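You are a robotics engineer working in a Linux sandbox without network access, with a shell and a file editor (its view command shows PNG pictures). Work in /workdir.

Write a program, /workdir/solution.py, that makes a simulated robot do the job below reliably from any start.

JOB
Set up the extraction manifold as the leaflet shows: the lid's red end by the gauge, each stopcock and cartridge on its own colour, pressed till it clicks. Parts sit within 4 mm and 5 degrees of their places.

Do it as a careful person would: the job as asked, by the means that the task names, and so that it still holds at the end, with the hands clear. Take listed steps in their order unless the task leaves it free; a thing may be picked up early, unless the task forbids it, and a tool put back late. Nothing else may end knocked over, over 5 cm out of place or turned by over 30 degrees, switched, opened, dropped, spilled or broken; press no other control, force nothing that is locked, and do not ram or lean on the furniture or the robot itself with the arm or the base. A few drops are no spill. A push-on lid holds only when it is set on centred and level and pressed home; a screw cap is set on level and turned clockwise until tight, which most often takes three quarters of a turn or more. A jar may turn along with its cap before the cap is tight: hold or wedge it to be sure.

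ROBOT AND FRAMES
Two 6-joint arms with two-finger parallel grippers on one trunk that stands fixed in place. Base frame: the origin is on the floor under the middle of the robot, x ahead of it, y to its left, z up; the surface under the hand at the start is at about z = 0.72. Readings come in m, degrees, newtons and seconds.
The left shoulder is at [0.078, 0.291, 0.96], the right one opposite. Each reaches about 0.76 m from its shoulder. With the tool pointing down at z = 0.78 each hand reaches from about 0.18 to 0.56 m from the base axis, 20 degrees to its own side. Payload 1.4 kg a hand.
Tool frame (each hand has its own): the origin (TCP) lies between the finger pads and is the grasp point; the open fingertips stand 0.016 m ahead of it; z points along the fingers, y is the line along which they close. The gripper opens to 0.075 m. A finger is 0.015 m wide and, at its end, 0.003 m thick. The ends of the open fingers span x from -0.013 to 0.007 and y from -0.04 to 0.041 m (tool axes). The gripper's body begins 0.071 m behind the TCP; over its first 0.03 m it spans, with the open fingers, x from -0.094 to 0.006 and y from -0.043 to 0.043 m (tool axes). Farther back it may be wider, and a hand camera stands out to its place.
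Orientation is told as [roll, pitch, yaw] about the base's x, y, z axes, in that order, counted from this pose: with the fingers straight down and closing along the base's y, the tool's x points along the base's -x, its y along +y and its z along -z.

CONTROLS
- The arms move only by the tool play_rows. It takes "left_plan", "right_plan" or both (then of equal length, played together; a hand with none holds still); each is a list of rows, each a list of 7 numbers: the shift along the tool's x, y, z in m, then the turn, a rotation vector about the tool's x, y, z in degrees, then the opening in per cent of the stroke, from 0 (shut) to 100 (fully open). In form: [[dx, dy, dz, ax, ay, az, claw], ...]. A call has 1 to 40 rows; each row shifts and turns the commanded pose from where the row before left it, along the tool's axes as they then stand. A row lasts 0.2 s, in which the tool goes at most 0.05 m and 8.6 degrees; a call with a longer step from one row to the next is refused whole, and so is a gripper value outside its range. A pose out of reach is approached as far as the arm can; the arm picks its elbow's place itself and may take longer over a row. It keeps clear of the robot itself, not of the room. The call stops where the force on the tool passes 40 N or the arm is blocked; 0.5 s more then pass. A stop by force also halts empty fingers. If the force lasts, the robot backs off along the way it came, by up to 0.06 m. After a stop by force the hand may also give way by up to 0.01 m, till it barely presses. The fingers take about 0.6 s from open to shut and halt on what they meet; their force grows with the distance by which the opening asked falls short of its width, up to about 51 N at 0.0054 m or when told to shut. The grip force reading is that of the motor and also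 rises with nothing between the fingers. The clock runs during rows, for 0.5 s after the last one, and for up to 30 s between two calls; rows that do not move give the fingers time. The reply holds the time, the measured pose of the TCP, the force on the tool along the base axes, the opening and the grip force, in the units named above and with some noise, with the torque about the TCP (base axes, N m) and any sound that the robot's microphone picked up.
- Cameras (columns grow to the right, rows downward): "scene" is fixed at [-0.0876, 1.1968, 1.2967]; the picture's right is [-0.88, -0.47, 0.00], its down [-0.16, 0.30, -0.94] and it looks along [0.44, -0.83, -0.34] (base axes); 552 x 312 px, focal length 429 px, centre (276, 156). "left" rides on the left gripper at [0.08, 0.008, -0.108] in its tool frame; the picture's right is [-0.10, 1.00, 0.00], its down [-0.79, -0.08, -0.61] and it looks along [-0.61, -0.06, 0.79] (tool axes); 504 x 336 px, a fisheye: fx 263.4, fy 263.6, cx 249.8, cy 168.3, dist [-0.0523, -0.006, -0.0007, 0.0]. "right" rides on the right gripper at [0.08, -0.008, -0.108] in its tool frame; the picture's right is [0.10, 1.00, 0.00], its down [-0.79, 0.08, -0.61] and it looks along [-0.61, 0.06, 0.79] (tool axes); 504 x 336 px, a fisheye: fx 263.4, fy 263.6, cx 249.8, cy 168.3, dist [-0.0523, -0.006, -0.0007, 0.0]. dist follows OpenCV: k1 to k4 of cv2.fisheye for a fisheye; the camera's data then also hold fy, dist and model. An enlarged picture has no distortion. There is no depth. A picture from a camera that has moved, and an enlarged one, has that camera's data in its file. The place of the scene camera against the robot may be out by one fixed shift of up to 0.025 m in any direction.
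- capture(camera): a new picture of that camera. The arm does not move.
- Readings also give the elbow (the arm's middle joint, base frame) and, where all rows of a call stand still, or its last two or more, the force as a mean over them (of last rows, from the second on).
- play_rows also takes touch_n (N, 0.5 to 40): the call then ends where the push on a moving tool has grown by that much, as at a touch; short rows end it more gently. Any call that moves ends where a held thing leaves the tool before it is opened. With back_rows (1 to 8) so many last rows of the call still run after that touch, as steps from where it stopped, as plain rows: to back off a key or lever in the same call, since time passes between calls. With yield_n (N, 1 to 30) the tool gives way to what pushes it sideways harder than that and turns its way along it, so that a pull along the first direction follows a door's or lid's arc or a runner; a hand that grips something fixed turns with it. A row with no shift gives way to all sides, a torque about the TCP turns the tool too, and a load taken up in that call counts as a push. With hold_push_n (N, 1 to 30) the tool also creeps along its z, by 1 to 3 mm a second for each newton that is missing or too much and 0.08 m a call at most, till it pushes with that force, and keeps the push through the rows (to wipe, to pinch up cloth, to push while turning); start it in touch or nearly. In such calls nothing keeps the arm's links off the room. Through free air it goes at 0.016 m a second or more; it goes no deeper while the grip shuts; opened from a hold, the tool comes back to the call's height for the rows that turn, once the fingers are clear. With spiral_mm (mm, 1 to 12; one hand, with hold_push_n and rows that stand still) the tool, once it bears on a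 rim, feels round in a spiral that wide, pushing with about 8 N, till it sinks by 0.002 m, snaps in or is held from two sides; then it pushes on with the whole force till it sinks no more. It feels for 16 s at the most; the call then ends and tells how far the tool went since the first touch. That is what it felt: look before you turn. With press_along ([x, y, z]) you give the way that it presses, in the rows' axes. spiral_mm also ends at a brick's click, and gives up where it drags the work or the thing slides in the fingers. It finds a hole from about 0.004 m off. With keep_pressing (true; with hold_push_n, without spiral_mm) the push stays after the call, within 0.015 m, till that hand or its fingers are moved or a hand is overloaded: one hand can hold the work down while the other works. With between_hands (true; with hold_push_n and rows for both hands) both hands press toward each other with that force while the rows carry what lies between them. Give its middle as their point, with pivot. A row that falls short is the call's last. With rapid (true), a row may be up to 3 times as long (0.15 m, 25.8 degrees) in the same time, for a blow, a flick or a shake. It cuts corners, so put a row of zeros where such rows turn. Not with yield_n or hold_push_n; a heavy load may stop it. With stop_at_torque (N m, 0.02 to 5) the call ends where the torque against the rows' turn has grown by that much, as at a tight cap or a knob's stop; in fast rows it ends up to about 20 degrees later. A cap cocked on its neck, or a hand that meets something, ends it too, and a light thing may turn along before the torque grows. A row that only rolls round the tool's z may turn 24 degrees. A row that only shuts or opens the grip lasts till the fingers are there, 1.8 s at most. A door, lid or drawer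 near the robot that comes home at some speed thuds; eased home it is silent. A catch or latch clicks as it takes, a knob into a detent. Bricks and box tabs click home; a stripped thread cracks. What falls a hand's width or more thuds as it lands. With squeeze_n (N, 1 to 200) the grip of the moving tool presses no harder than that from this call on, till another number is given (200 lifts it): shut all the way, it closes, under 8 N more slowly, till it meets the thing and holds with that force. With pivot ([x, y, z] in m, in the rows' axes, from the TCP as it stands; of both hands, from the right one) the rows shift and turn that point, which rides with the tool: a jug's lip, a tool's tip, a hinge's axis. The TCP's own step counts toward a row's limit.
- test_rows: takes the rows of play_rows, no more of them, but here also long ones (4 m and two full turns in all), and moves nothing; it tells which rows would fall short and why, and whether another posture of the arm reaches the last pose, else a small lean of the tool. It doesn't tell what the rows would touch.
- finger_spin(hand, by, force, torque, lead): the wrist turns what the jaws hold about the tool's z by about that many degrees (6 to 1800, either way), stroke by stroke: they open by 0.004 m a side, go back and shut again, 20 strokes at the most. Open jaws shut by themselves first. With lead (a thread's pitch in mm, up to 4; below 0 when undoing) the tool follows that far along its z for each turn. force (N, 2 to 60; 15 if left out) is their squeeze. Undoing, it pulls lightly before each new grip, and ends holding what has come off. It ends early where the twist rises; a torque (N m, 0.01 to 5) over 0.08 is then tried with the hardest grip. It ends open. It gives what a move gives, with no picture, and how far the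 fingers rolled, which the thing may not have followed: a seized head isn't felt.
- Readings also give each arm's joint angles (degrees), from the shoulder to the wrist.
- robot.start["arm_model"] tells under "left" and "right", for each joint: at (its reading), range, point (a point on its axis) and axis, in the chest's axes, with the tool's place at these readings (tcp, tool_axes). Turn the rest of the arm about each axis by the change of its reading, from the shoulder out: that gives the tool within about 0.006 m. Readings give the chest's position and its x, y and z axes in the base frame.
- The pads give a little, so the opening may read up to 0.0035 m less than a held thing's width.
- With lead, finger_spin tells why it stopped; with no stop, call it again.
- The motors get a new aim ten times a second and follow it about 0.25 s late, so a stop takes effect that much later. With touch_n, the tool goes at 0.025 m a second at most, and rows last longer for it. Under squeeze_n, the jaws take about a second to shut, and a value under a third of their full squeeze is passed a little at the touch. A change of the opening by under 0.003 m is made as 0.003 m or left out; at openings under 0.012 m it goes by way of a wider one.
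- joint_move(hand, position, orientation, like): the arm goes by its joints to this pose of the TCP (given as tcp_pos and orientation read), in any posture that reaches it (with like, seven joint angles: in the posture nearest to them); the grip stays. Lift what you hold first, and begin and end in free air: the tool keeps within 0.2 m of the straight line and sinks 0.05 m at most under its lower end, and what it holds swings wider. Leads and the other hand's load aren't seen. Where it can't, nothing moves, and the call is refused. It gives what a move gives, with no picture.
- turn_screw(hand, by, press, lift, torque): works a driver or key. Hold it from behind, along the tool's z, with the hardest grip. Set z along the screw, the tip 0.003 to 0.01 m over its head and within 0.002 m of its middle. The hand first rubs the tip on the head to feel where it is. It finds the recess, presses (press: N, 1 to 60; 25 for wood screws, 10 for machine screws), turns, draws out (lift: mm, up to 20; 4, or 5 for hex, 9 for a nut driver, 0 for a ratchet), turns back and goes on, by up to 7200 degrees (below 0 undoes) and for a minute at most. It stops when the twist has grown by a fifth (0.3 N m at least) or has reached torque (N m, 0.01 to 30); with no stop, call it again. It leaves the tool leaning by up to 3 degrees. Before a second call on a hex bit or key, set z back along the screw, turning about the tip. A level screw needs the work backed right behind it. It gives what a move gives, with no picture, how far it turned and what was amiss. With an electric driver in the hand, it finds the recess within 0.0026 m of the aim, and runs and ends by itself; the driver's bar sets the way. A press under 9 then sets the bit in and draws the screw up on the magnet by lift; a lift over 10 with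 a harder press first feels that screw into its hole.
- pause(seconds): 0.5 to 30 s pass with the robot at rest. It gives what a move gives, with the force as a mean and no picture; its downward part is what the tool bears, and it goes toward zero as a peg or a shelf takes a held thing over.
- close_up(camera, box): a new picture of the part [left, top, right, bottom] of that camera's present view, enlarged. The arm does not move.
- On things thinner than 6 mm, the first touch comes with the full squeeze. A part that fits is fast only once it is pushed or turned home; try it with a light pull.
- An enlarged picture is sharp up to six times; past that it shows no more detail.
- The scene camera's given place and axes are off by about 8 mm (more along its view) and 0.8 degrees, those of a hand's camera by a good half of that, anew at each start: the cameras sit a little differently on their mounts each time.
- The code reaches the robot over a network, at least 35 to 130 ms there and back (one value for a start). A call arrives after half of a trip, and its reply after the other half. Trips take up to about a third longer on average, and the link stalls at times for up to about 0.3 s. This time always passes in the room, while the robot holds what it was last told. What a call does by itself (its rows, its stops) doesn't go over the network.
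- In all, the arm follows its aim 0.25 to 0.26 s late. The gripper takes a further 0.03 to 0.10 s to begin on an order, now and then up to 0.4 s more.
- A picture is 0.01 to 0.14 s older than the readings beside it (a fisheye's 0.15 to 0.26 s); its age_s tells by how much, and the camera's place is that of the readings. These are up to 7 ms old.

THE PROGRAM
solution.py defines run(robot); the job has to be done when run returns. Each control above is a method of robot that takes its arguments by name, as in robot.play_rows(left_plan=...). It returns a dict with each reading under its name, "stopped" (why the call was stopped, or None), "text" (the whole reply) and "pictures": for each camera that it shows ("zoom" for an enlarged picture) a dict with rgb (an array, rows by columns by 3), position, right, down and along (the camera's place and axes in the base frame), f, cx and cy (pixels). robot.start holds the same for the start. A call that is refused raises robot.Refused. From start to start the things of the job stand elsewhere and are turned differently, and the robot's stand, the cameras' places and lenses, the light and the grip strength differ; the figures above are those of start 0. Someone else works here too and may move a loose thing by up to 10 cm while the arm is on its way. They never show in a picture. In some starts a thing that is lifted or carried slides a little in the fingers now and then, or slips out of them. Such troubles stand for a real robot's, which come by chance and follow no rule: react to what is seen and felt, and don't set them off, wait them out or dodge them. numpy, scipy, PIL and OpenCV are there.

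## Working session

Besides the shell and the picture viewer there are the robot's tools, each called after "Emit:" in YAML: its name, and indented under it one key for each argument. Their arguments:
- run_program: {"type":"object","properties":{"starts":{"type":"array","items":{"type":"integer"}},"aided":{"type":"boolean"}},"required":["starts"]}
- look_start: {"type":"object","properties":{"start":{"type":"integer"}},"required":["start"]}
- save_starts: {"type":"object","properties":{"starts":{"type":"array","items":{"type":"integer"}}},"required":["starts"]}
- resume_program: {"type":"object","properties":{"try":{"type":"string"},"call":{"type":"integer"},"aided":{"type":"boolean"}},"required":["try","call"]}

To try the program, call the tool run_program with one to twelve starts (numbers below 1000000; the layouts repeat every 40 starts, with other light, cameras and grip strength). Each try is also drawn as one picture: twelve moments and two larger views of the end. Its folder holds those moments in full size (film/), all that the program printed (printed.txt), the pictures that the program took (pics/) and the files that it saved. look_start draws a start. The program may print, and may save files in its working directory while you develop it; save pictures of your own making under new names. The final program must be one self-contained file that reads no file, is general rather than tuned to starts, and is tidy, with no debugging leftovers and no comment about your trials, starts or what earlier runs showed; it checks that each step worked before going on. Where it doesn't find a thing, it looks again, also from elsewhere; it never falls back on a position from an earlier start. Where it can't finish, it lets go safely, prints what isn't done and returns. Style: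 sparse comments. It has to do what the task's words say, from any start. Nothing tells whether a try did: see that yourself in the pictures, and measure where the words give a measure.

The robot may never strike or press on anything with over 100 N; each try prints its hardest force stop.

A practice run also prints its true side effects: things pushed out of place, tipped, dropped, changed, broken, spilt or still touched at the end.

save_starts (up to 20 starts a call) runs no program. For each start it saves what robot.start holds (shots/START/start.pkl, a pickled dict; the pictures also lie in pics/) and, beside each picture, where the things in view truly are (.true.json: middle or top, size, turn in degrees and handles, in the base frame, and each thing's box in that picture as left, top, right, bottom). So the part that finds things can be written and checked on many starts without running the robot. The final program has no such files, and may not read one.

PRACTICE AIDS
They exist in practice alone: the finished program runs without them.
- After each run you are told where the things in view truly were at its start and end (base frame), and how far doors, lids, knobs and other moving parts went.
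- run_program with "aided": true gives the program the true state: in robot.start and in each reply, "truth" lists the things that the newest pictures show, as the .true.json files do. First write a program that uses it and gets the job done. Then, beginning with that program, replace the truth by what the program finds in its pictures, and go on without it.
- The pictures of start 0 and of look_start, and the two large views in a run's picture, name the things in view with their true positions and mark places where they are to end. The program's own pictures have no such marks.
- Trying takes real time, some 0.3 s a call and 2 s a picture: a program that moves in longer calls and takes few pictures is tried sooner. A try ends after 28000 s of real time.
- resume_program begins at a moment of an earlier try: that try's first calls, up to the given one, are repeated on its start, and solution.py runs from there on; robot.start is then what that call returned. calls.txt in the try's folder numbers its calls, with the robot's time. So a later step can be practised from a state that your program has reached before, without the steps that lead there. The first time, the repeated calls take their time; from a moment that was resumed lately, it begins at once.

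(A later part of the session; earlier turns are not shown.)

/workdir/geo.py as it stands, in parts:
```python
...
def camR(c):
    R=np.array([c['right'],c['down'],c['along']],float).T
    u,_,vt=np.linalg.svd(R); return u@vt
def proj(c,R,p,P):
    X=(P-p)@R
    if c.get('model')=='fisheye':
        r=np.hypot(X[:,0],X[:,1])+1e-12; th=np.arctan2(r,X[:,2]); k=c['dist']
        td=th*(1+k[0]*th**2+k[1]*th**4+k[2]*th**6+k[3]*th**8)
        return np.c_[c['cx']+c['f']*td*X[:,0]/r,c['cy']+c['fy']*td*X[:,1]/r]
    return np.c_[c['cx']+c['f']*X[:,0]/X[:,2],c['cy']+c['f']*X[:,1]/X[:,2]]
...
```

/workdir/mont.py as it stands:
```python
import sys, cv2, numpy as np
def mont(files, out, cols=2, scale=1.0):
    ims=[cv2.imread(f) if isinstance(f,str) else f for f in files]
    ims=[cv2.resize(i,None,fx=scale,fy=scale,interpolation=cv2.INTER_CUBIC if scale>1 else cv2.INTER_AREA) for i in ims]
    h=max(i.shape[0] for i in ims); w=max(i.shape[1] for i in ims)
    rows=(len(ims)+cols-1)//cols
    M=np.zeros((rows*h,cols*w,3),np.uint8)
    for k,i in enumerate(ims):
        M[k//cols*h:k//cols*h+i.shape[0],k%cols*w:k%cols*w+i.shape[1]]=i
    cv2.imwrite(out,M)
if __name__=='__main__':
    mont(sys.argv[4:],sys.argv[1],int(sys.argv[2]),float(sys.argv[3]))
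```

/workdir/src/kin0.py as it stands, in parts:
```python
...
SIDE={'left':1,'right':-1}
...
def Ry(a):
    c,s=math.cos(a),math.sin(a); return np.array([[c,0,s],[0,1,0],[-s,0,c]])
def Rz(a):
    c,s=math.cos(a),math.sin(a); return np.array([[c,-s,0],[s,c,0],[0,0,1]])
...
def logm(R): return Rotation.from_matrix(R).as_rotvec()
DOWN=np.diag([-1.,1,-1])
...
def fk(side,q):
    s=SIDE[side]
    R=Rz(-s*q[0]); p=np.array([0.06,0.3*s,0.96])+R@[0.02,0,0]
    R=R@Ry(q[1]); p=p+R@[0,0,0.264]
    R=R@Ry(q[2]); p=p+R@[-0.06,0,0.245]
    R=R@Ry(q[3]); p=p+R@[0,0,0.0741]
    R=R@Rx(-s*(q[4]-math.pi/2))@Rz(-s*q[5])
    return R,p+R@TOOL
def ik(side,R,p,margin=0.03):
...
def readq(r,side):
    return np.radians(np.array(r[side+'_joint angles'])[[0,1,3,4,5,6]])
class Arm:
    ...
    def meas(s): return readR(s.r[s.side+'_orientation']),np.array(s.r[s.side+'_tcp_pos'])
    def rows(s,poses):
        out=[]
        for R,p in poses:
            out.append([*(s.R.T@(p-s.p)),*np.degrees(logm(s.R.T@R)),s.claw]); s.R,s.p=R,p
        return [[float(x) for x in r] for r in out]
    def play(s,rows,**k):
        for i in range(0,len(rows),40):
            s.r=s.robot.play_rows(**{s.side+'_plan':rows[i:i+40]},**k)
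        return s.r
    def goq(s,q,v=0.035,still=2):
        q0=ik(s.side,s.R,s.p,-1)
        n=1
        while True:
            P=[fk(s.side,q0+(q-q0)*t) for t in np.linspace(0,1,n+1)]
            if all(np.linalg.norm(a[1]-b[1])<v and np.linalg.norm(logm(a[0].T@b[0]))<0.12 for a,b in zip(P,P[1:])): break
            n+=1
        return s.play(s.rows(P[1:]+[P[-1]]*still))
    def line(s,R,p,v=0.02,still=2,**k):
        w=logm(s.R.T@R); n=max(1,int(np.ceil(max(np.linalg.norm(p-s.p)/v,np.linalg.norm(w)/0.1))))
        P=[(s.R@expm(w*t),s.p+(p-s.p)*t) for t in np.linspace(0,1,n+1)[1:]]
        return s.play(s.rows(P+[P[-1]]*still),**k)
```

View /workdir/v/a.png

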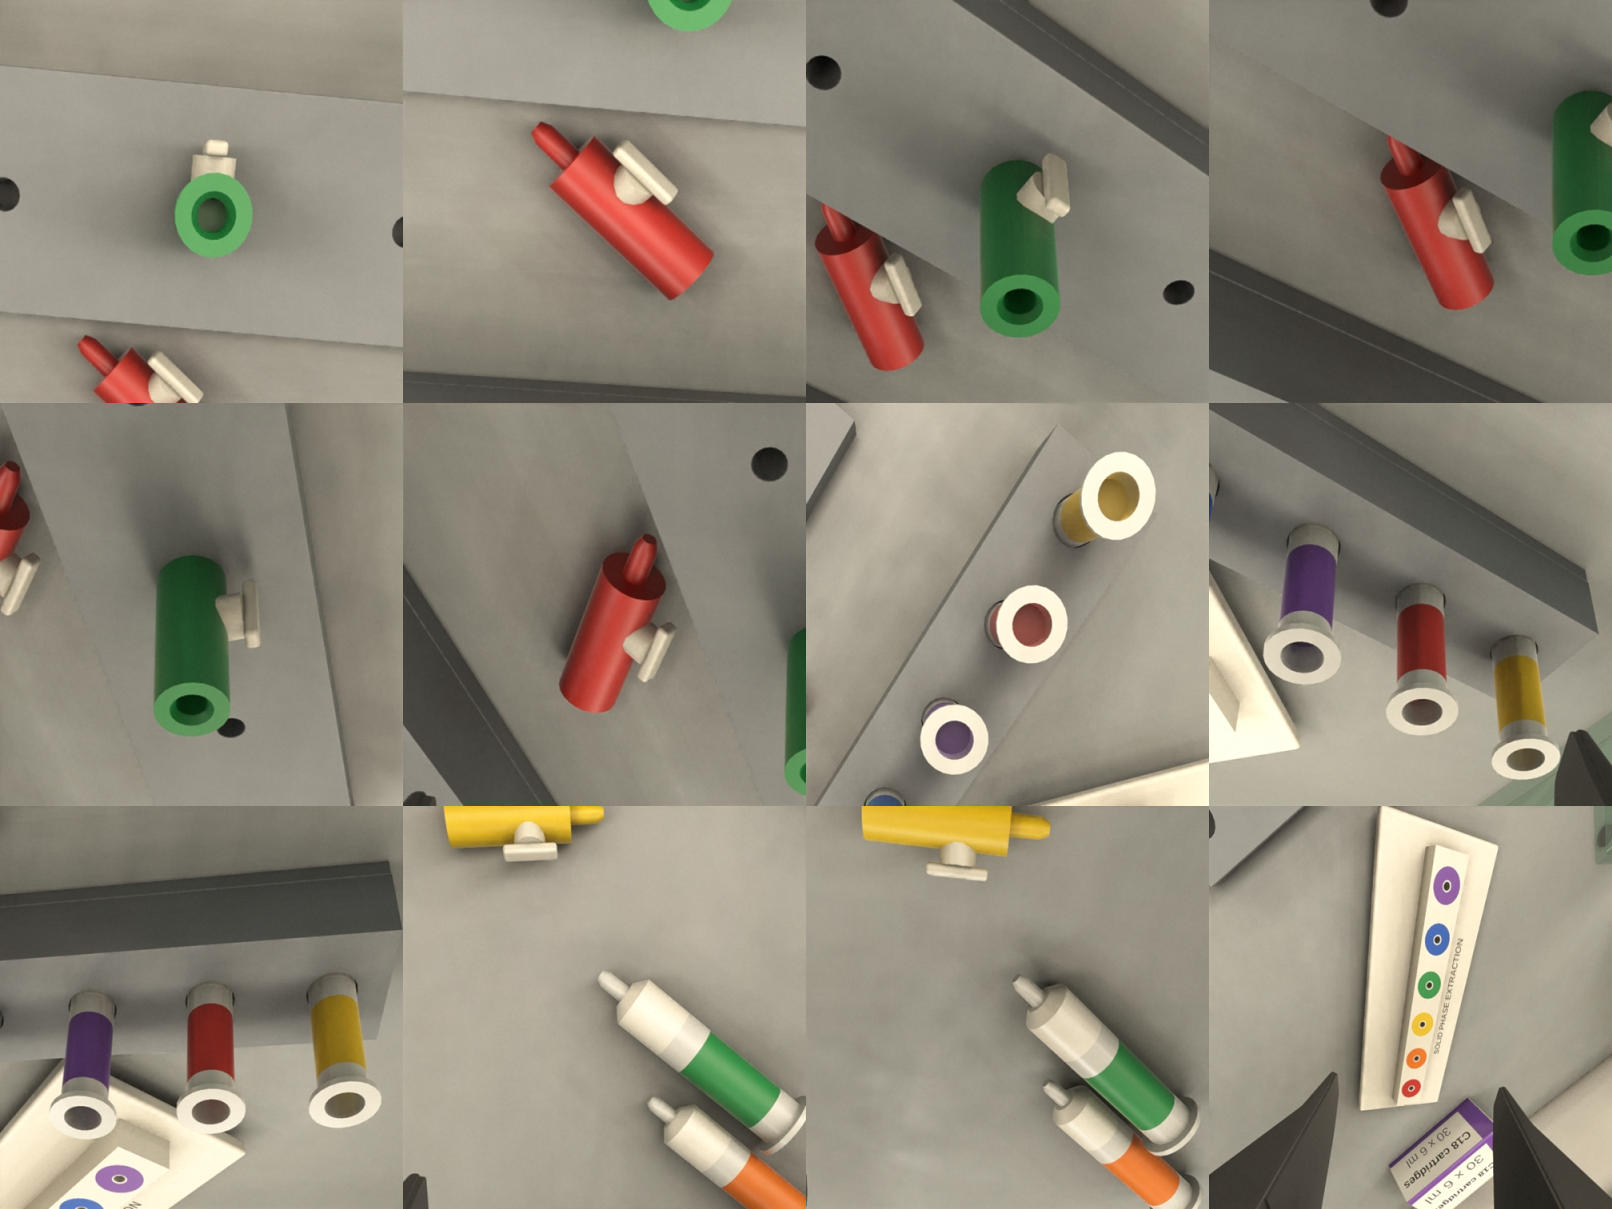

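View /workdir/v/b.png

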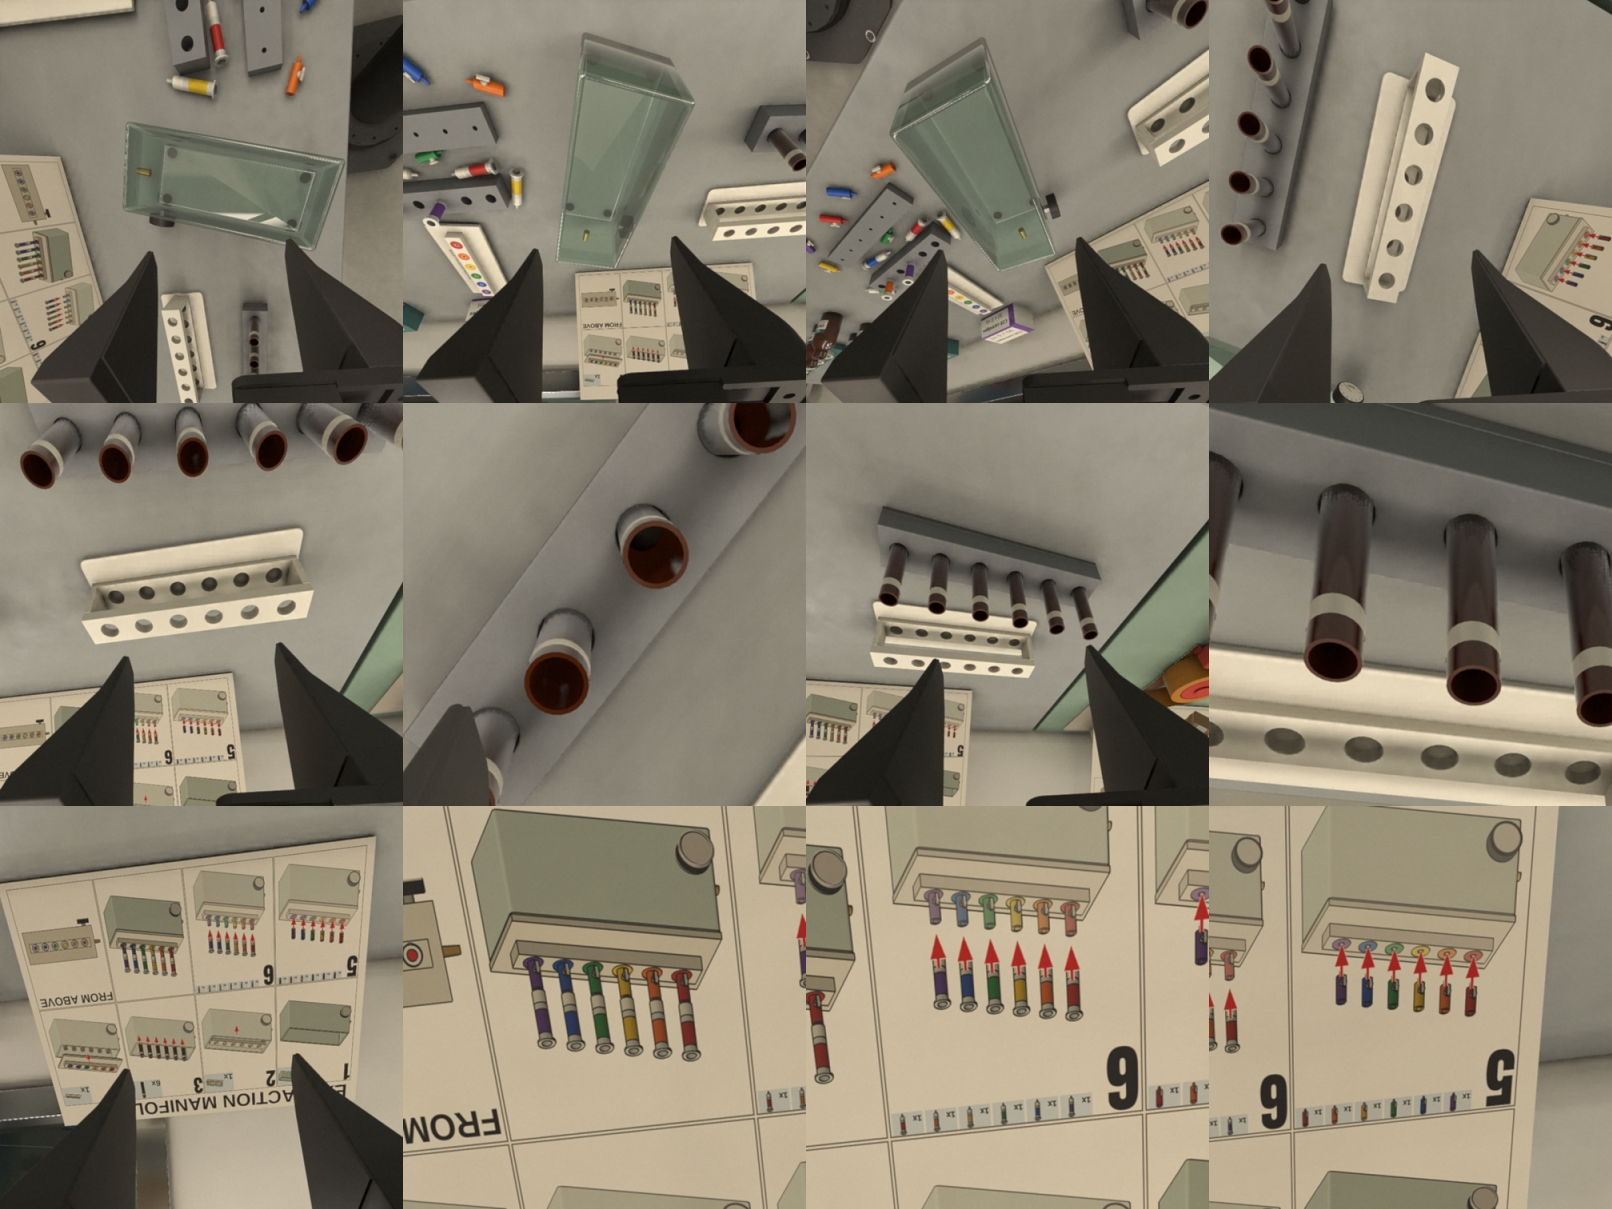

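```bash
cd /workdir; cat > src/exp3.py <<'EOF'
np.set_printoptions(precision=2,suppress=True,linewidth=200)
def orient(az,tilt,roll=0): return Rz(np.radians(az))@Ry(-np.radians(tilt))@DOWN@Rz(np.radians(roll))
def fine(robot,A,tilt,pos):
    a=A['right']; rng=np.random.default_rng(0); log=[]
    def cmd(qs,tag,**k):
        r=a.play(a.rows([fk('right',q) for q in qs]),**k); Rm,pm=a.meas()
        q=readq(r,'right'); log.append((tag,np.array(qs),q,pm,Rm,r['time_s'],r['right_ft_force'],r['right_ft_torque'])); return q
    q0=ik('right',orient(25,tilt),np.array(pos)); a.goq(q0,still=0)
    for i in range(5): q=cmd([q0],'creep')
    for t in range(6):
        q1=q0+rng.normal(size=6)*0.005
        amp=np.radians([.5,1.6,1.6,1.4,1.4,1.2])*np.array([1,1,-1,1,1,1])
        q=cmd([q1+amp*f*(-1)**i for i,f in enumerate(np.repeat(1.3*np.linspace(1,.4,6),1))]+[q1],'d1')
        q1=q0+rng.normal(size=6)*0.005
        q=cmd(np.repeat([q1+amp*f*(-1)**i for i,f in enumerate(np.linspace(1,.4,6))]+[q1],2,0),'d2')
    D=np.radians([.35,1.3,.9,.8,.75,.7]); R0,p0=fk('right',q0)
    for t in range(16):
        p=p0+rng.normal(size=3)*0.003; qd=ik('right',R0,p)
        for it in range(3):
            qc=qd+D*np.sign(qd-q)*(np.abs(qd-q)>0.0012); q=cmd([qc]*(1+t%2),('ff',t,it,qd))
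    for sg in(1,-1):
        q=cmd([q0],'x')
        for k in range(1,25): q=cmd([q0+sg*np.radians(0.1*k)*np.array([1,1,-1,1,1,1])],'ramp')
    pickle.dump(log,open('fine.pkl','wb'))
def grip(robot,A):
    a=A['left']; c=robot.start['pictures']['scene']; log=[]
    p=np.array([.36,.42,1.0]); d=p+[0,0,.08]-c['position']; az=np.degrees(np.arctan2(d[1],d[0])); el=np.arctan2(-d[2],np.hypot(d[0],d[1]))
    for claw,roll in ((100,90),(100,0),(0,0),(25,0)):
        R=Rz(np.radians(az))@Ry(el)@DOWN@Rz(np.radians(roll))
        q=ik('left',R,p)
        if q is None: R=R@Rz(np.pi); q=ik('left',R,p)
        a.claw=claw; a.goq(q,still=4); Rm,pm=a.meas()
        X=(pm+Rm@[-.02,0,-.09]-c['position'])@np.array([c['right'],c['down'],c['along']]).T; u=c['cx']+c['f']*X[0]/X[2]; v=c['cy']+c['f']*X[1]/X[2]; h=0.14*c['f']/X[2]
        z=robot.close_up(camera='scene',box=[int(u-h),int(max(0,v-h)),int(u+h),int(v+h)])['pictures']['zoom']
        log.append((Rm,pm,z,robot.close_up(camera='left',box=[130,90,390,330])['pictures']['zoom'],a.r['left_finger_gap']))
    pickle.dump(log,open('grip.pkl','wb'))
def camtouch(robot,A):
    a=A['right']; a.claw=0
    R=orient(-10,70); p=np.array([.60,-.46,.86]); a.goq(ik('right',R,p))
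    for z in np.arange(.82,.735,-.008):
        p[2]=z; r=a.line(R,p.copy(),v=0.005); Rm,pm=a.meas()
        print(round(z,3),r['stopped'],round(pm[2],4),(pm+Rm@[.08,0,-.108])[2].round(4),np.degrees(logm(Rm@R.T)),r.get('right_mean force'))
        if r['stopped']: break
def run(robot):
    A={s:Arm(robot,s) for s in SIDE}; x=robot.start['left_tcp_pos'][0]
    if x==0.3309: fine(robot,A,40,[.55,-.05,.93])
    if x==0.2925: fine(robot,A,10,[.42,-.15,.90])
    if x==0.3133: grip(robot,A)
    if x==0.2898: camtouch(robot,A)
EOF
cat src/kin0.py src/exp3.py > solution.py
```

```text
(no output)
```

Emit:
run_program:
  starts: [1,2,3,0]

```text
start 1: the program ran to its end; ended at 120 s after 116 calls; force stops 0; side effects: none; picture: runs/006_start1/film.png
truly, at the start (base frame, m): vacuum tank middle [0.473, 0.193, 0.779], turned -180.0 degrees; vial carrier middle [0.553, 0.501, 0.753], turned 106.0 degrees; collection vial middle [0.425, 0.564, 0.773], turned -107.0 degrees; collection vial middle [0.414, 0.525, 0.773], turned -107.0 degrees; collection vial middle [0.402, 0.487, 0.773], turned -107.0 degrees; collection vial middle [0.391, 0.449, 0.773], turned -107.0 degrees; collection vial middle [0.379, 0.41, 0.773], turned -107.0 degrees; collection vial middle [0.368, 0.372, 0.773], turned -107.0 degrees; manifold lid middle [0.682, -0.005, 0.736], turned -91.0 degrees; red stopcock middle [0.28, -0.011, 0.728], turned -67.0 degrees; orange stopcock middle [0.292, 0.133, 0.728], turned -108.0 degrees; yellow stopcock middle [0.305, -0.068, 0.728], turned 48.0 degrees; green stopcock middle [0.33, -0.006, 0.728], turned 140.0 degrees; blue stopcock middle [0.299, 0.077, 0.726], turned 27.0 degrees; purple stopcock middle [0.286, -0.156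, 0.726], turned 38.0 degrees; red cartridge middle [0.471, 0.001, 0.763], turned -88.0 degrees
truly, at the end (base frame, m): vacuum tank middle [0.473, 0.193, 0.779], turned -180.0 degrees; vial carrier middle [0.553, 0.501, 0.753], turned 106.0 degrees; collection vial middle [0.425, 0.564, 0.773], turned -107.0 degrees; collection vial middle [0.414, 0.525, 0.773], turned -107.0 degrees; collection vial middle [0.402, 0.487, 0.773], turned -107.0 degrees; collection vial middle [0.391, 0.449, 0.773], turned -107.0 degrees; collection vial middle [0.379, 0.41, 0.773], turned -107.0 degrees; collection vial middle [0.368, 0.372, 0.773], turned -107.0 degrees; manifold lid middle [0.682, -0.005, 0.736], turned -91.0 degrees; red stopcock middle [0.28, -0.011, 0.728], turned -67.0 degrees; orange stopcock middle [0.292, 0.133, 0.728], turned -108.0 degrees; yellow stopcock middle [0.305, -0.068, 0.728], turned 48.0 degrees; green stopcock middle [0.33, -0.006, 0.728], turned 140.0 degrees; blue stopcock middle [0.299, 0.077, 0.726], turned 27.0 degrees; purple stopcock middle [0.286, -0.156, 0.726], turned 38.0 degrees; red cartridge middle [0.471, 0.001, 0.763], turned -88.0 degrees

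start 2: the program crashed; ended at 0 s after 0 calls; force stops 0; side effects: none; picture: runs/006_start2/film.png
truly, at the start (base frame, m): vacuum tank middle [0.429, 0.156, 0.779], turned 175.0 degrees; vial carrier middle [0.544, 0.439, 0.753], turned 88.0 degrees; collection vial middle [0.347, 0.463, 0.773], turned -59.0 degrees; collection vial middle [0.367, 0.428, 0.773], turned -59.0 degrees; collection vial middle [0.387, 0.394, 0.773], turned -59.0 degrees; collection vial middle [0.408, 0.36, 0.773], turned -59.0 degrees; collection vial middle [0.428, 0.325, 0.773], turned -59.0 degrees; collection vial middle [0.449, 0.291, 0.773], turned -59.0 degrees; manifold lid middle [0.64, -0.184, 0.736], turned -168.0 degrees; red stopcock middle [0.365, -0.145, 0.749], turned -90.0 degrees; orange stopcock middle [0.308, 0.046, 0.728], turned -74.0 degrees; yellow stopcock middle [0.334, -0.31, 0.728], turned 29.0 degrees; green stopcock middle [0.297, -0.037, 0.728], turned 64.0 degrees; blue stopcock middle [0.365, -0.065, 0.749], turned -90.0 degrees; purple stopcock middle [0.316, -0.223, 0.728], turned -61.0 degrees; red cartridge middle [0.474, -0.084, 0.763], turned -93.0 degrees
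truly, at the end (base frame, m): vacuum tank middle [0.429, 0.156, 0.779], turned 175.0 degrees; vial carrier middle [0.544, 0.439, 0.753], turned 88.0 degrees; collection vial middle [0.347, 0.463, 0.773], turned -59.0 degrees; collection vial middle [0.367, 0.428, 0.773], turned -59.0 degrees; collection vial middle [0.387, 0.394, 0.773], turned -59.0 degrees; collection vial middle [0.408, 0.36, 0.773], turned -59.0 degrees; collection vial middle [0.428, 0.325, 0.773], turned -59.0 degrees; collection vial middle [0.449, 0.291, 0.773], turned -59.0 degrees; manifold lid middle [0.64, -0.184, 0.736], turned -168.0 degrees; red stopcock middle [0.365, -0.145, 0.749], turned -90.0 degrees; orange stopcock middle [0.308, 0.046, 0.728], turned -74.0 degrees; yellow stopcock middle [0.334, -0.31, 0.728], turned 29.0 degrees; green stopcock middle [0.297, -0.037, 0.728], turned 64.0 degrees; blue stopcock middle [0.365, -0.065, 0.749], turned -90.0 degrees; purple stopcock middle [0.316, -0.223, 0.728], turned -61.0 degrees; red cartridge middle [0.474, -0.084, 0.763], turned -93.0 degrees
Traceback (most recent call last):
  File "solution.py", line 115, in run
    if x==0.3133: grip(robot,A)
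                  ~~~~^^^^^^^^^
  File "solution.py", line 99, in grip
    a.claw=claw; a.goq(q,still=4); Rm,pm=a.meas()
                 ~~~~~^^^^^^^^^^^
  File "solution.py", line 60, in goq
    P=[fk(s.side,q0+(q-q0)*t) for t in np.linspace(0,1,n+1)]
                     ~^~~
TypeError: unsupported operand type(s) for -: 'NoneType' and 'float'

start 3: the program ran to its end; ended at 127 s after 116 calls; force stops 0; side effects: none; picture: runs/006_start3/film.png
truly, at the start (base frame, m): vacuum tank middle [0.44, 0.241, 0.779], turned 162.0 degrees; vial carrier middle [0.544, 0.522, 0.753], turned -90.0 degrees; collection vial middle [0.421, 0.654, 0.773], turned -94.0 degrees; collection vial middle [0.418, 0.614, 0.773], turned -94.0 degrees; collection vial middle [0.415, 0.574, 0.773], turned -94.0 degrees; collection vial middle [0.412, 0.534, 0.773], turned -94.0 degrees; collection vial middle [0.41, 0.494, 0.773], turned -94.0 degrees; collection vial middle [0.407, 0.454, 0.773], turned -94.0 degrees; manifold lid middle [0.647, -0.073, 0.736], turned -8.0 degrees; red stopcock middle [0.32, -0.039, 0.728], turned 124.0 degrees; orange stopcock middle [0.327, 0.106, 0.728], turned -20.0 degrees; yellow stopcock middle [0.364, -0.187, 0.728], turned 87.0 degrees; green stopcock middle [0.403, -0.012, 0.728], turned -169.0 degrees; blue stopcock middle [0.308, 0.027, 0.726], turned -52.0 degrees; purple stopcock middle [0.307, -0.137, 0.726], turned 49.0 degrees; red cartridge middle [0.428, 0.037, 0.729], turned -83.0 degrees
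truly, at the end (base frame, m): vacuum tank middle [0.44, 0.241, 0.779], turned 162.0 degrees; vial carrier middle [0.544, 0.522, 0.753], turned -90.0 degrees; collection vial middle [0.421, 0.654, 0.773], turned -94.0 degrees; collection vial middle [0.418, 0.614, 0.773], turned -94.0 degrees; collection vial middle [0.415, 0.574, 0.773], turned -94.0 degrees; collection vial middle [0.412, 0.534, 0.773], turned -94.0 degrees; collection vial middle [0.41, 0.494, 0.773], turned -94.0 degrees; collection vial middle [0.407, 0.454, 0.773], turned -94.0 degrees; manifold lid middle [0.647, -0.073, 0.736], turned -8.0 degrees; red stopcock middle [0.32, -0.039, 0.728], turned 124.0 degrees; orange stopcock middle [0.327, 0.106, 0.728], turned -20.0 degrees; yellow stopcock middle [0.364, -0.187, 0.728], turned 87.0 degrees; green stopcock middle [0.403, -0.012, 0.728], turned -169.0 degrees; blue stopcock middle [0.308, 0.027, 0.726], turned -52.0 degrees; purple stopcock middle [0.307, -0.137, 0.726], turned 49.0 degrees; red cartridge middle [0.428, 0.037, 0.729], turned -83.0 degrees

start 0: the program ran to its end; ended at 22 s after 12 calls; force stops 0; side effects: none; picture: runs/006_start0/film.png
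truly, at the start (base frame, m): vacuum tank middle [0.518, 0.132, 0.779], turned 0.0 degrees; vial carrier middle [0.533, 0.354, 0.753], turned -98.0 degrees; collection vial middle [0.32, 0.447, 0.773], turned -79.0 degrees; collection vial middle [0.328, 0.408, 0.773], turned -79.0 degrees; collection vial middle [0.335, 0.369, 0.773], turned -79.0 degrees; collection vial middle [0.343, 0.329, 0.773], turned -79.0 degrees; collection vial middle [0.351, 0.29, 0.773], turned -79.0 degrees; collection vial middle [0.358, 0.251, 0.773], turned -79.0 degrees; manifold lid middle [0.638, -0.128, 0.736], turned 140.0 degrees; red stopcock middle [0.407, -0.112, 0.728], turned -39.0 degrees; orange stopcock middle [0.329, 0.094, 0.728], turned -88.0 degrees; yellow stopcock middle [0.386, -0.321, 0.728], turned 159.0 degrees; green stopcock middle [0.365, -0.105, 0.749], turned -90.0 degrees; blue stopcock middle [0.302, -0.007, 0.728], turned 24.0 degrees; purple stopcock middle [0.413, -0.228, 0.728], turned -49.0 degrees; red cartridge middle [0.468, -0.028, 0.763], turned -89.0 degrees
truly, at the end (base frame, m): vacuum tank middle [0.518, 0.132, 0.779], turned 0.0 degrees; vial carrier middle [0.533, 0.354, 0.753], turned -98.0 degrees; collection vial middle [0.32, 0.447, 0.773], turned -79.0 degrees; collection vial middle [0.328, 0.408, 0.773], turned -79.0 degrees; collection vial middle [0.335, 0.369, 0.773], turned -79.0 degrees; collection vial middle [0.343, 0.329, 0.773], turned -79.0 degrees; collection vial middle [0.351, 0.29, 0.773], turned -79.0 degrees; collection vial middle [0.358, 0.251, 0.773], turned -79.0 degrees; manifold lid middle [0.638, -0.128, 0.736], turned 140.0 degrees; red stopcock middle [0.407, -0.112, 0.728], turned -39.0 degrees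; orange stopcock middle [0.329, 0.094, 0.728], turned -88.0 degrees; yellow stopcock middle [0.386, -0.321, 0.728], turned 159.0 degrees; green stopcock middle [0.365, -0.105, 0.749], turned -90.0 degrees; blue stopcock middle [0.302, -0.007, 0.728], turned 24.0 degrees; purple stopcock middle [0.413, -0.228, 0.728], turned -49.0 degrees; red cartridge middle [0.468, -0.028, 0.763], turned -89.0 degrees
0.82 None 0.8306 0.7915 [ 0.16 -0.44 -0.64] [0.73, 0.21, 2.62]
0.812 None 0.8217 0.7828 [ 0.18 -0.34 -0.64] [0.18, 0.13, 2.81]
0.804 None 0.812 0.7735 [ 0.25 -0.15 -0.65] [0.01, 0.43, 2.49]
0.796 None 0.8018 0.7642 [ 0.36  0.24 -0.66] [-1.02, 0.62, 2.79]
0.788 None 0.792 0.7551 [ 0.45  0.52 -0.56] [-2.34, 0.75, 3.06]
0.78 None 0.7832 0.7468 [ 0.53  0.71 -0.57] [-2.82, 1.26, 2.93]
0.772 None 0.7728 0.737 [ 0.62  1.   -0.58] [-3.7, 1.56, 3.48]
0.764 None 0.7706 0.7346 [ 0.6   0.9  -0.48] [-7.42, 2.48, 9.0]
0.756 None 0.7697 0.7339 [ 0.62  1.   -0.58] [-12.74, 4.16, 17.37]
0.748 None 0.7682 0.7333 [ 0.74  1.39 -0.58] [-16.64, 4.63, 25.15]
0.74 None 0.7665 0.7328 [ 0.98  1.85 -0.61] [-20.09, 6.28, 32.43]
```

```bash
cd /workdir; cat > t6.py <<'EOF'
import sys; sys.path.insert(0,'src')
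from kin0 import *
np.set_printoptions(precision=2,suppress=True,linewidth=200)
for r in ('006_start1','006_start3'):
    L=pickle.load(open(f'runs/{r}/fine.pkl','rb')); print(r)
    for tag in('creep','d1','d2'):
        E=np.array([np.degrees(l[1][-1]-l[2]) for l in L if l[0]==tag]); P=np.array([(l[3]-fk('right',l[1][-1])[1])*1e3 for l in L if l[0]==tag])
        print(tag,E.mean(0),E.std(0),P.mean(0),P.std(0))
    for it in range(3):
        F=[l for l in L if l[0][0]=='ff' and l[0][2]==it]
        E=np.array([np.degrees(l[0][3]-l[2]) for l in F]); P=np.array([(l[3]-fk('right',l[0][3])[1])*1e3 for l in F])
        print('ff',it,np.sqrt((E**2).mean(0)),P.mean(0),P.std(0))
    if r=='006_start1':
      R=[l for l in L if l[0]=='ramp']
      for j in range(6): print(j,np.round([np.degrees(l[1][-1]-l[2])[j] for l in R[8:24]],1),np.round([np.degrees(l[1][-1]-l[2])[j] for l in R[36:]],1))
      print(np.array([l[3] for l in L[:5]])*1e3)
      print(np.diff(np.array([l[3] for l in R[:24]])*1e3,axis=0).T)
EOF
python3 t6.py
python3 - <<'EOF'
s=open('/workdir/src/exp3.py').read()
s=s.replace("""        q=ik('left',R,p)
        if q is None: R=R@Rz(np.pi); q=ik('left',R,p)
""","""        q=next(q for q in (ik('left',R@Rz(f),p+[0,0,dz]) for dz in(0,-.03,-.06,-.09) for f in(0,np.pi)) if q is not None)
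""").replace("p=np.array([.36,.42,1.0])","p=np.array([.40,.12,1.0])")
open('/workdir/src/exp3.py','w').write(s)
EOF
cat src/kin0.py src/exp3.py > solution.py
python3 - <<'EOF'
import sys; sys.path.insert(0,'/workdir/src')
from kin0 import *
c=pickle.load(open('/workdir/shots/2/start.pkl','rb'))['pictures']['scene']
p=np.array([.40,.12,1.0]); d=p+[0,0,.08]-c['position']; az=np.degrees(np.arctan2(d[1],d[0])); el=np.arctan2(-d[2],np.hypot(d[0],d[1]))
for roll in(90,0):
    R=Rz(np.radians(az))@Ry(el)@DOWN@Rz(np.radians(roll)); print([ik('left',R@Rz(f),p+[0,0,dz]) is not None for dz in(0,-.03,-.06,-.09) for f in(0,np.pi)])
EOF
```

```text
006_start1
creep [ 0.14  1.1  -1.44 -0.5   0.7   0.59] [0.   0.05 0.   0.   0.   0.  ] [-6.44 -2.6   0.26] [0.15 0.06 0.1 ]
d1 [-0.05 -0.32 -0.46 -0.04 -0.16 -0.02] [0.15 0.29 0.1  0.22 0.16 0.12] [-1.76 -0.92 -5.59] [0.71 1.47 2.83]
d2 [-0.05 -0.17 -0.62  0.19 -0.12  0.04] [0.1  0.17 0.31 0.12 0.07 0.04] [-1.45 -0.71 -4.66] [1.17 0.47 2.39]
ff 0 [0.14 0.23 0.61 0.37 0.18 0.16] [-1.77 -0.03 -2.95] [0.68 0.98 1.82]
ff 1 [0.12 0.14 0.47 0.11 0.14 0.12] [-1.39 -0.54 -2.41] [0.86 1.04 1.  ]
ff 2 [0.09 0.11 0.38 0.08 0.1  0.07] [-1.09 -0.11 -1.92] [0.95 0.46 1.28]
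0 [0.4 0.4 0.4 0.3 0.3 0.3 0.3 0.4 0.4 0.4 0.3 0.3 0.5 0.5 0.5 0.5] [-0.5 -0.3 -0.4 -0.5 -0.6 -0.6 -0.7 -0.6 -0.5 -0.5 -0.5 -0.5]
1 [0.4 0.5 0.6 0.6 0.7 0.8 0.9 1.  1.1 1.2 1.3 1.4 1.5 1.6 1.6 1.6] [-1.5 -1.2 -1.2 -1.3 -1.3 -1.3 -1.4 -1.5 -1.3 -1.3 -1.4 -1.5]
2 [-0.7 -0.8 -0.9 -0.9 -1.  -1.1 -1.1 -1.  -1.1 -1.2 -1.3 -1.4 -1.3 -1.4 -1.5 -1.4] [0.4 0.4 0.5 0.6 0.6 0.5 0.6 0.6 0.3 0.4 0.5 0.6]
3 [0.5 0.6 0.7 0.6 0.6 0.7 0.6 0.6 0.7 0.8 0.9 1.  0.7 0.8 0.8 0.7] [-0.7 -0.8 -0.8 -0.9 -0.9 -0.7 -0.8 -0.9 -0.6 -0.6 -0.7 -0.8]
4 [0.7 0.7 0.8 0.7 0.7 0.7 0.7 0.7 0.8 0.8 0.7 0.7 0.8 0.9 0.8 0.8] [-0.8 -0.4 -0.5 -0.6 -0.7 -0.8 -0.9 -0.9 -0.9 -0.8 -0.8 -0.9]
5 [0.7 0.7 0.8 0.8 0.9 1.  0.8 0.6 0.6 0.7 0.8 0.8 0.8 0.9 1.  1. ] [-0.9 -0.7 -0.7 -0.7 -0.7 -0.7 -0.7 -0.7 -0.8 -0.9 -0.9 -0.9]
[[543.3 -52.7 930.1]
 [543.5 -52.6 930.2]
 [543.6 -52.6 930.3]
 [543.7 -52.6 930.3]
 [543.7 -52.5 930.4]]
[[-0.2 -0.1 -0.1 -0.1 -0.4 -0.5 -0.1 -0.4 -0.7 -0.3 -1.1 -0.2 -0.5 -0.5  0.  -0.4 -0.3 -0.3 -0.3 -0.9  0.  -0.9 -0.1]
 [ 0.8  0.2  0.   0.2  0.3  1.2  0.3  0.7  1.4  0.7  0.9  0.   0.6  0.5  0.4  0.6  0.7  0.9  0.9 -0.5  0.2  0.5  0.7]
 [ 0.   0.   0.  -0.1  0.1  0.   0.  -0.1  0.2 -0.2 -0.4 -0.1  0.   0.3  0.7 -0.1  0.2 -0.2  0.3 -0.3  0.  -0.6 -0.1]]
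006_start3
creep [ 0.21  1.15  0.42 -0.62 -0.3  -0.46] [0.   0.   0.05 0.   0.   0.  ] [ 1.68 -1.2   9.2 ] [0.07 0.06 0.14]
d1 [ 0.01 -0.1  -0.42 -0.05 -0.27 -0.09] [0.09 0.31 0.15 0.16 0.09 0.18] [-1.64 -1.36 -2.56] [1.25 0.48 2.3 ]
d2 [-0.05 -0.01 -0.64  0.13 -0.13  0.01] [0.1  0.14 0.13 0.09 0.04 0.07] [-2.21 -1.   -2.76] [0.28 0.47 0.8 ]
ff 0 [0.13 0.3  0.74 0.31 0.16 0.2 ] [-2.22 -0.65 -1.64] [0.95 0.62 1.18]
ff 1 [0.11 0.17 0.68 0.18 0.15 0.11] [-2.12 -0.83 -1.88] [0.85 0.67 0.76]
ff 2 [0.12 0.14 0.61 0.13 0.12 0.08] [-1.92 -0.65 -1.74] [0.85 0.77 0.88]
[False, False, False, False, False, False, False, True]
[False, False, False, False, False, False, True, False]
```

Emit:
run_program:
  starts: [2]

```text
start 2: the program ran to its end; ended at 11 s after 12 calls; force stops 0; side effects: none; picture: runs/007_start2/film.png
truly, at the start (base frame, m): vacuum tank middle [0.429, 0.156, 0.779], turned 175.0 degrees; vial carrier middle [0.544, 0.439, 0.753], turned 88.0 degrees; collection vial middle [0.347, 0.463, 0.773], turned -59.0 degrees; collection vial middle [0.367, 0.428, 0.773], turned -59.0 degrees; collection vial middle [0.387, 0.394, 0.773], turned -59.0 degrees; collection vial middle [0.408, 0.36, 0.773], turned -59.0 degrees; collection vial middle [0.428, 0.325, 0.773], turned -59.0 degrees; collection vial middle [0.449, 0.291, 0.773], turned -59.0 degrees; manifold lid middle [0.64, -0.184, 0.736], turned -168.0 degrees; red stopcock middle [0.365, -0.145, 0.749], turned -90.0 degrees; orange stopcock middle [0.308, 0.046, 0.728], turned -74.0 degrees; yellow stopcock middle [0.334, -0.31, 0.728], turned 29.0 degrees; green stopcock middle [0.297, -0.037, 0.728], turned 64.0 degrees; blue stopcock middle [0.365, -0.065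, 0.749], turned -90.0 degrees; purple stopcock middle [0.316, -0.223, 0.728], turned -61.0 degrees; red cartridge middle [0.474, -0.084, 0.763], turned -93.0 degrees
truly, at the end (base frame, m): vacuum tank middle [0.429, 0.156, 0.779], turned 175.0 degrees; vial carrier middle [0.544, 0.439, 0.753], turned 88.0 degrees; collection vial middle [0.347, 0.463, 0.773], turned -59.0 degrees; collection vial middle [0.367, 0.428, 0.773], turned -59.0 degrees; collection vial middle [0.387, 0.394, 0.773], turned -59.0 degrees; collection vial middle [0.408, 0.36, 0.773], turned -59.0 degrees; collection vial middle [0.428, 0.325, 0.773], turned -59.0 degrees; collection vial middle [0.449, 0.291, 0.773], turned -59.0 degrees; manifold lid middle [0.64, -0.184, 0.736], turned -168.0 degrees; red stopcock middle [0.365, -0.145, 0.749], turned -90.0 degrees; orange stopcock middle [0.308, 0.046, 0.728], turned -74.0 degrees; yellow stopcock middle [0.334, -0.31, 0.728], turned 29.0 degrees; green stopcock middle [0.297, -0.037, 0.728], turned 64.0 degrees; blue stopcock middle [0.365, -0.065, 0.749], turned -90.0 degrees; purple stopcock middle [0.316, -0.223, 0.728], turned -61.0 degrees; red cartridge middle [0.474, -0.084, 0.763], turned -93.0 degrees
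```

```bash
cd /workdir; cat > t7.py <<'EOF'
import sys; sys.path.insert(0,'src')
from kin0 import *
from geo import camR,proj
from mont import mont
L=pickle.load(open('runs/007_start2/grip.pkl','rb')); I=[]
for k,(R,p,z,h,gap) in enumerate(L):
    im=(255*(z['rgb'][:,:,::-1]/255.)**0.5).astype(np.uint8); im=cv2.resize(im,None,fx=2.6,fy=2.6,interpolation=cv2.INTER_CUBIC)
    ax=0 if k==0 else 1
    for a in np.arange(-.12,.121,.02):
        for b in np.arange(-.22,.021,.02):
            P=np.zeros(3);P[ax]=a;P[2]=b
            u=proj(z,camR(z),z['position'],(p+R@P)[None])[0]*2.6
            cv2.circle(im,(int(u[0]),int(u[1])),4 if abs(a)+abs(b)<1e-6 else 2,(0,0,255) if abs(a)<1e-6 or abs(b)<1e-6 else (0,255,0),-1)
    w=im.shape[1]; I.append(im[:,w//2-400:w//2+400]); print(gap)
mont(I,'v/a.png',2,0.95)
EOF
python3 t7.py
```

```text
0.0749
0.0749
0.0
0.0189
```

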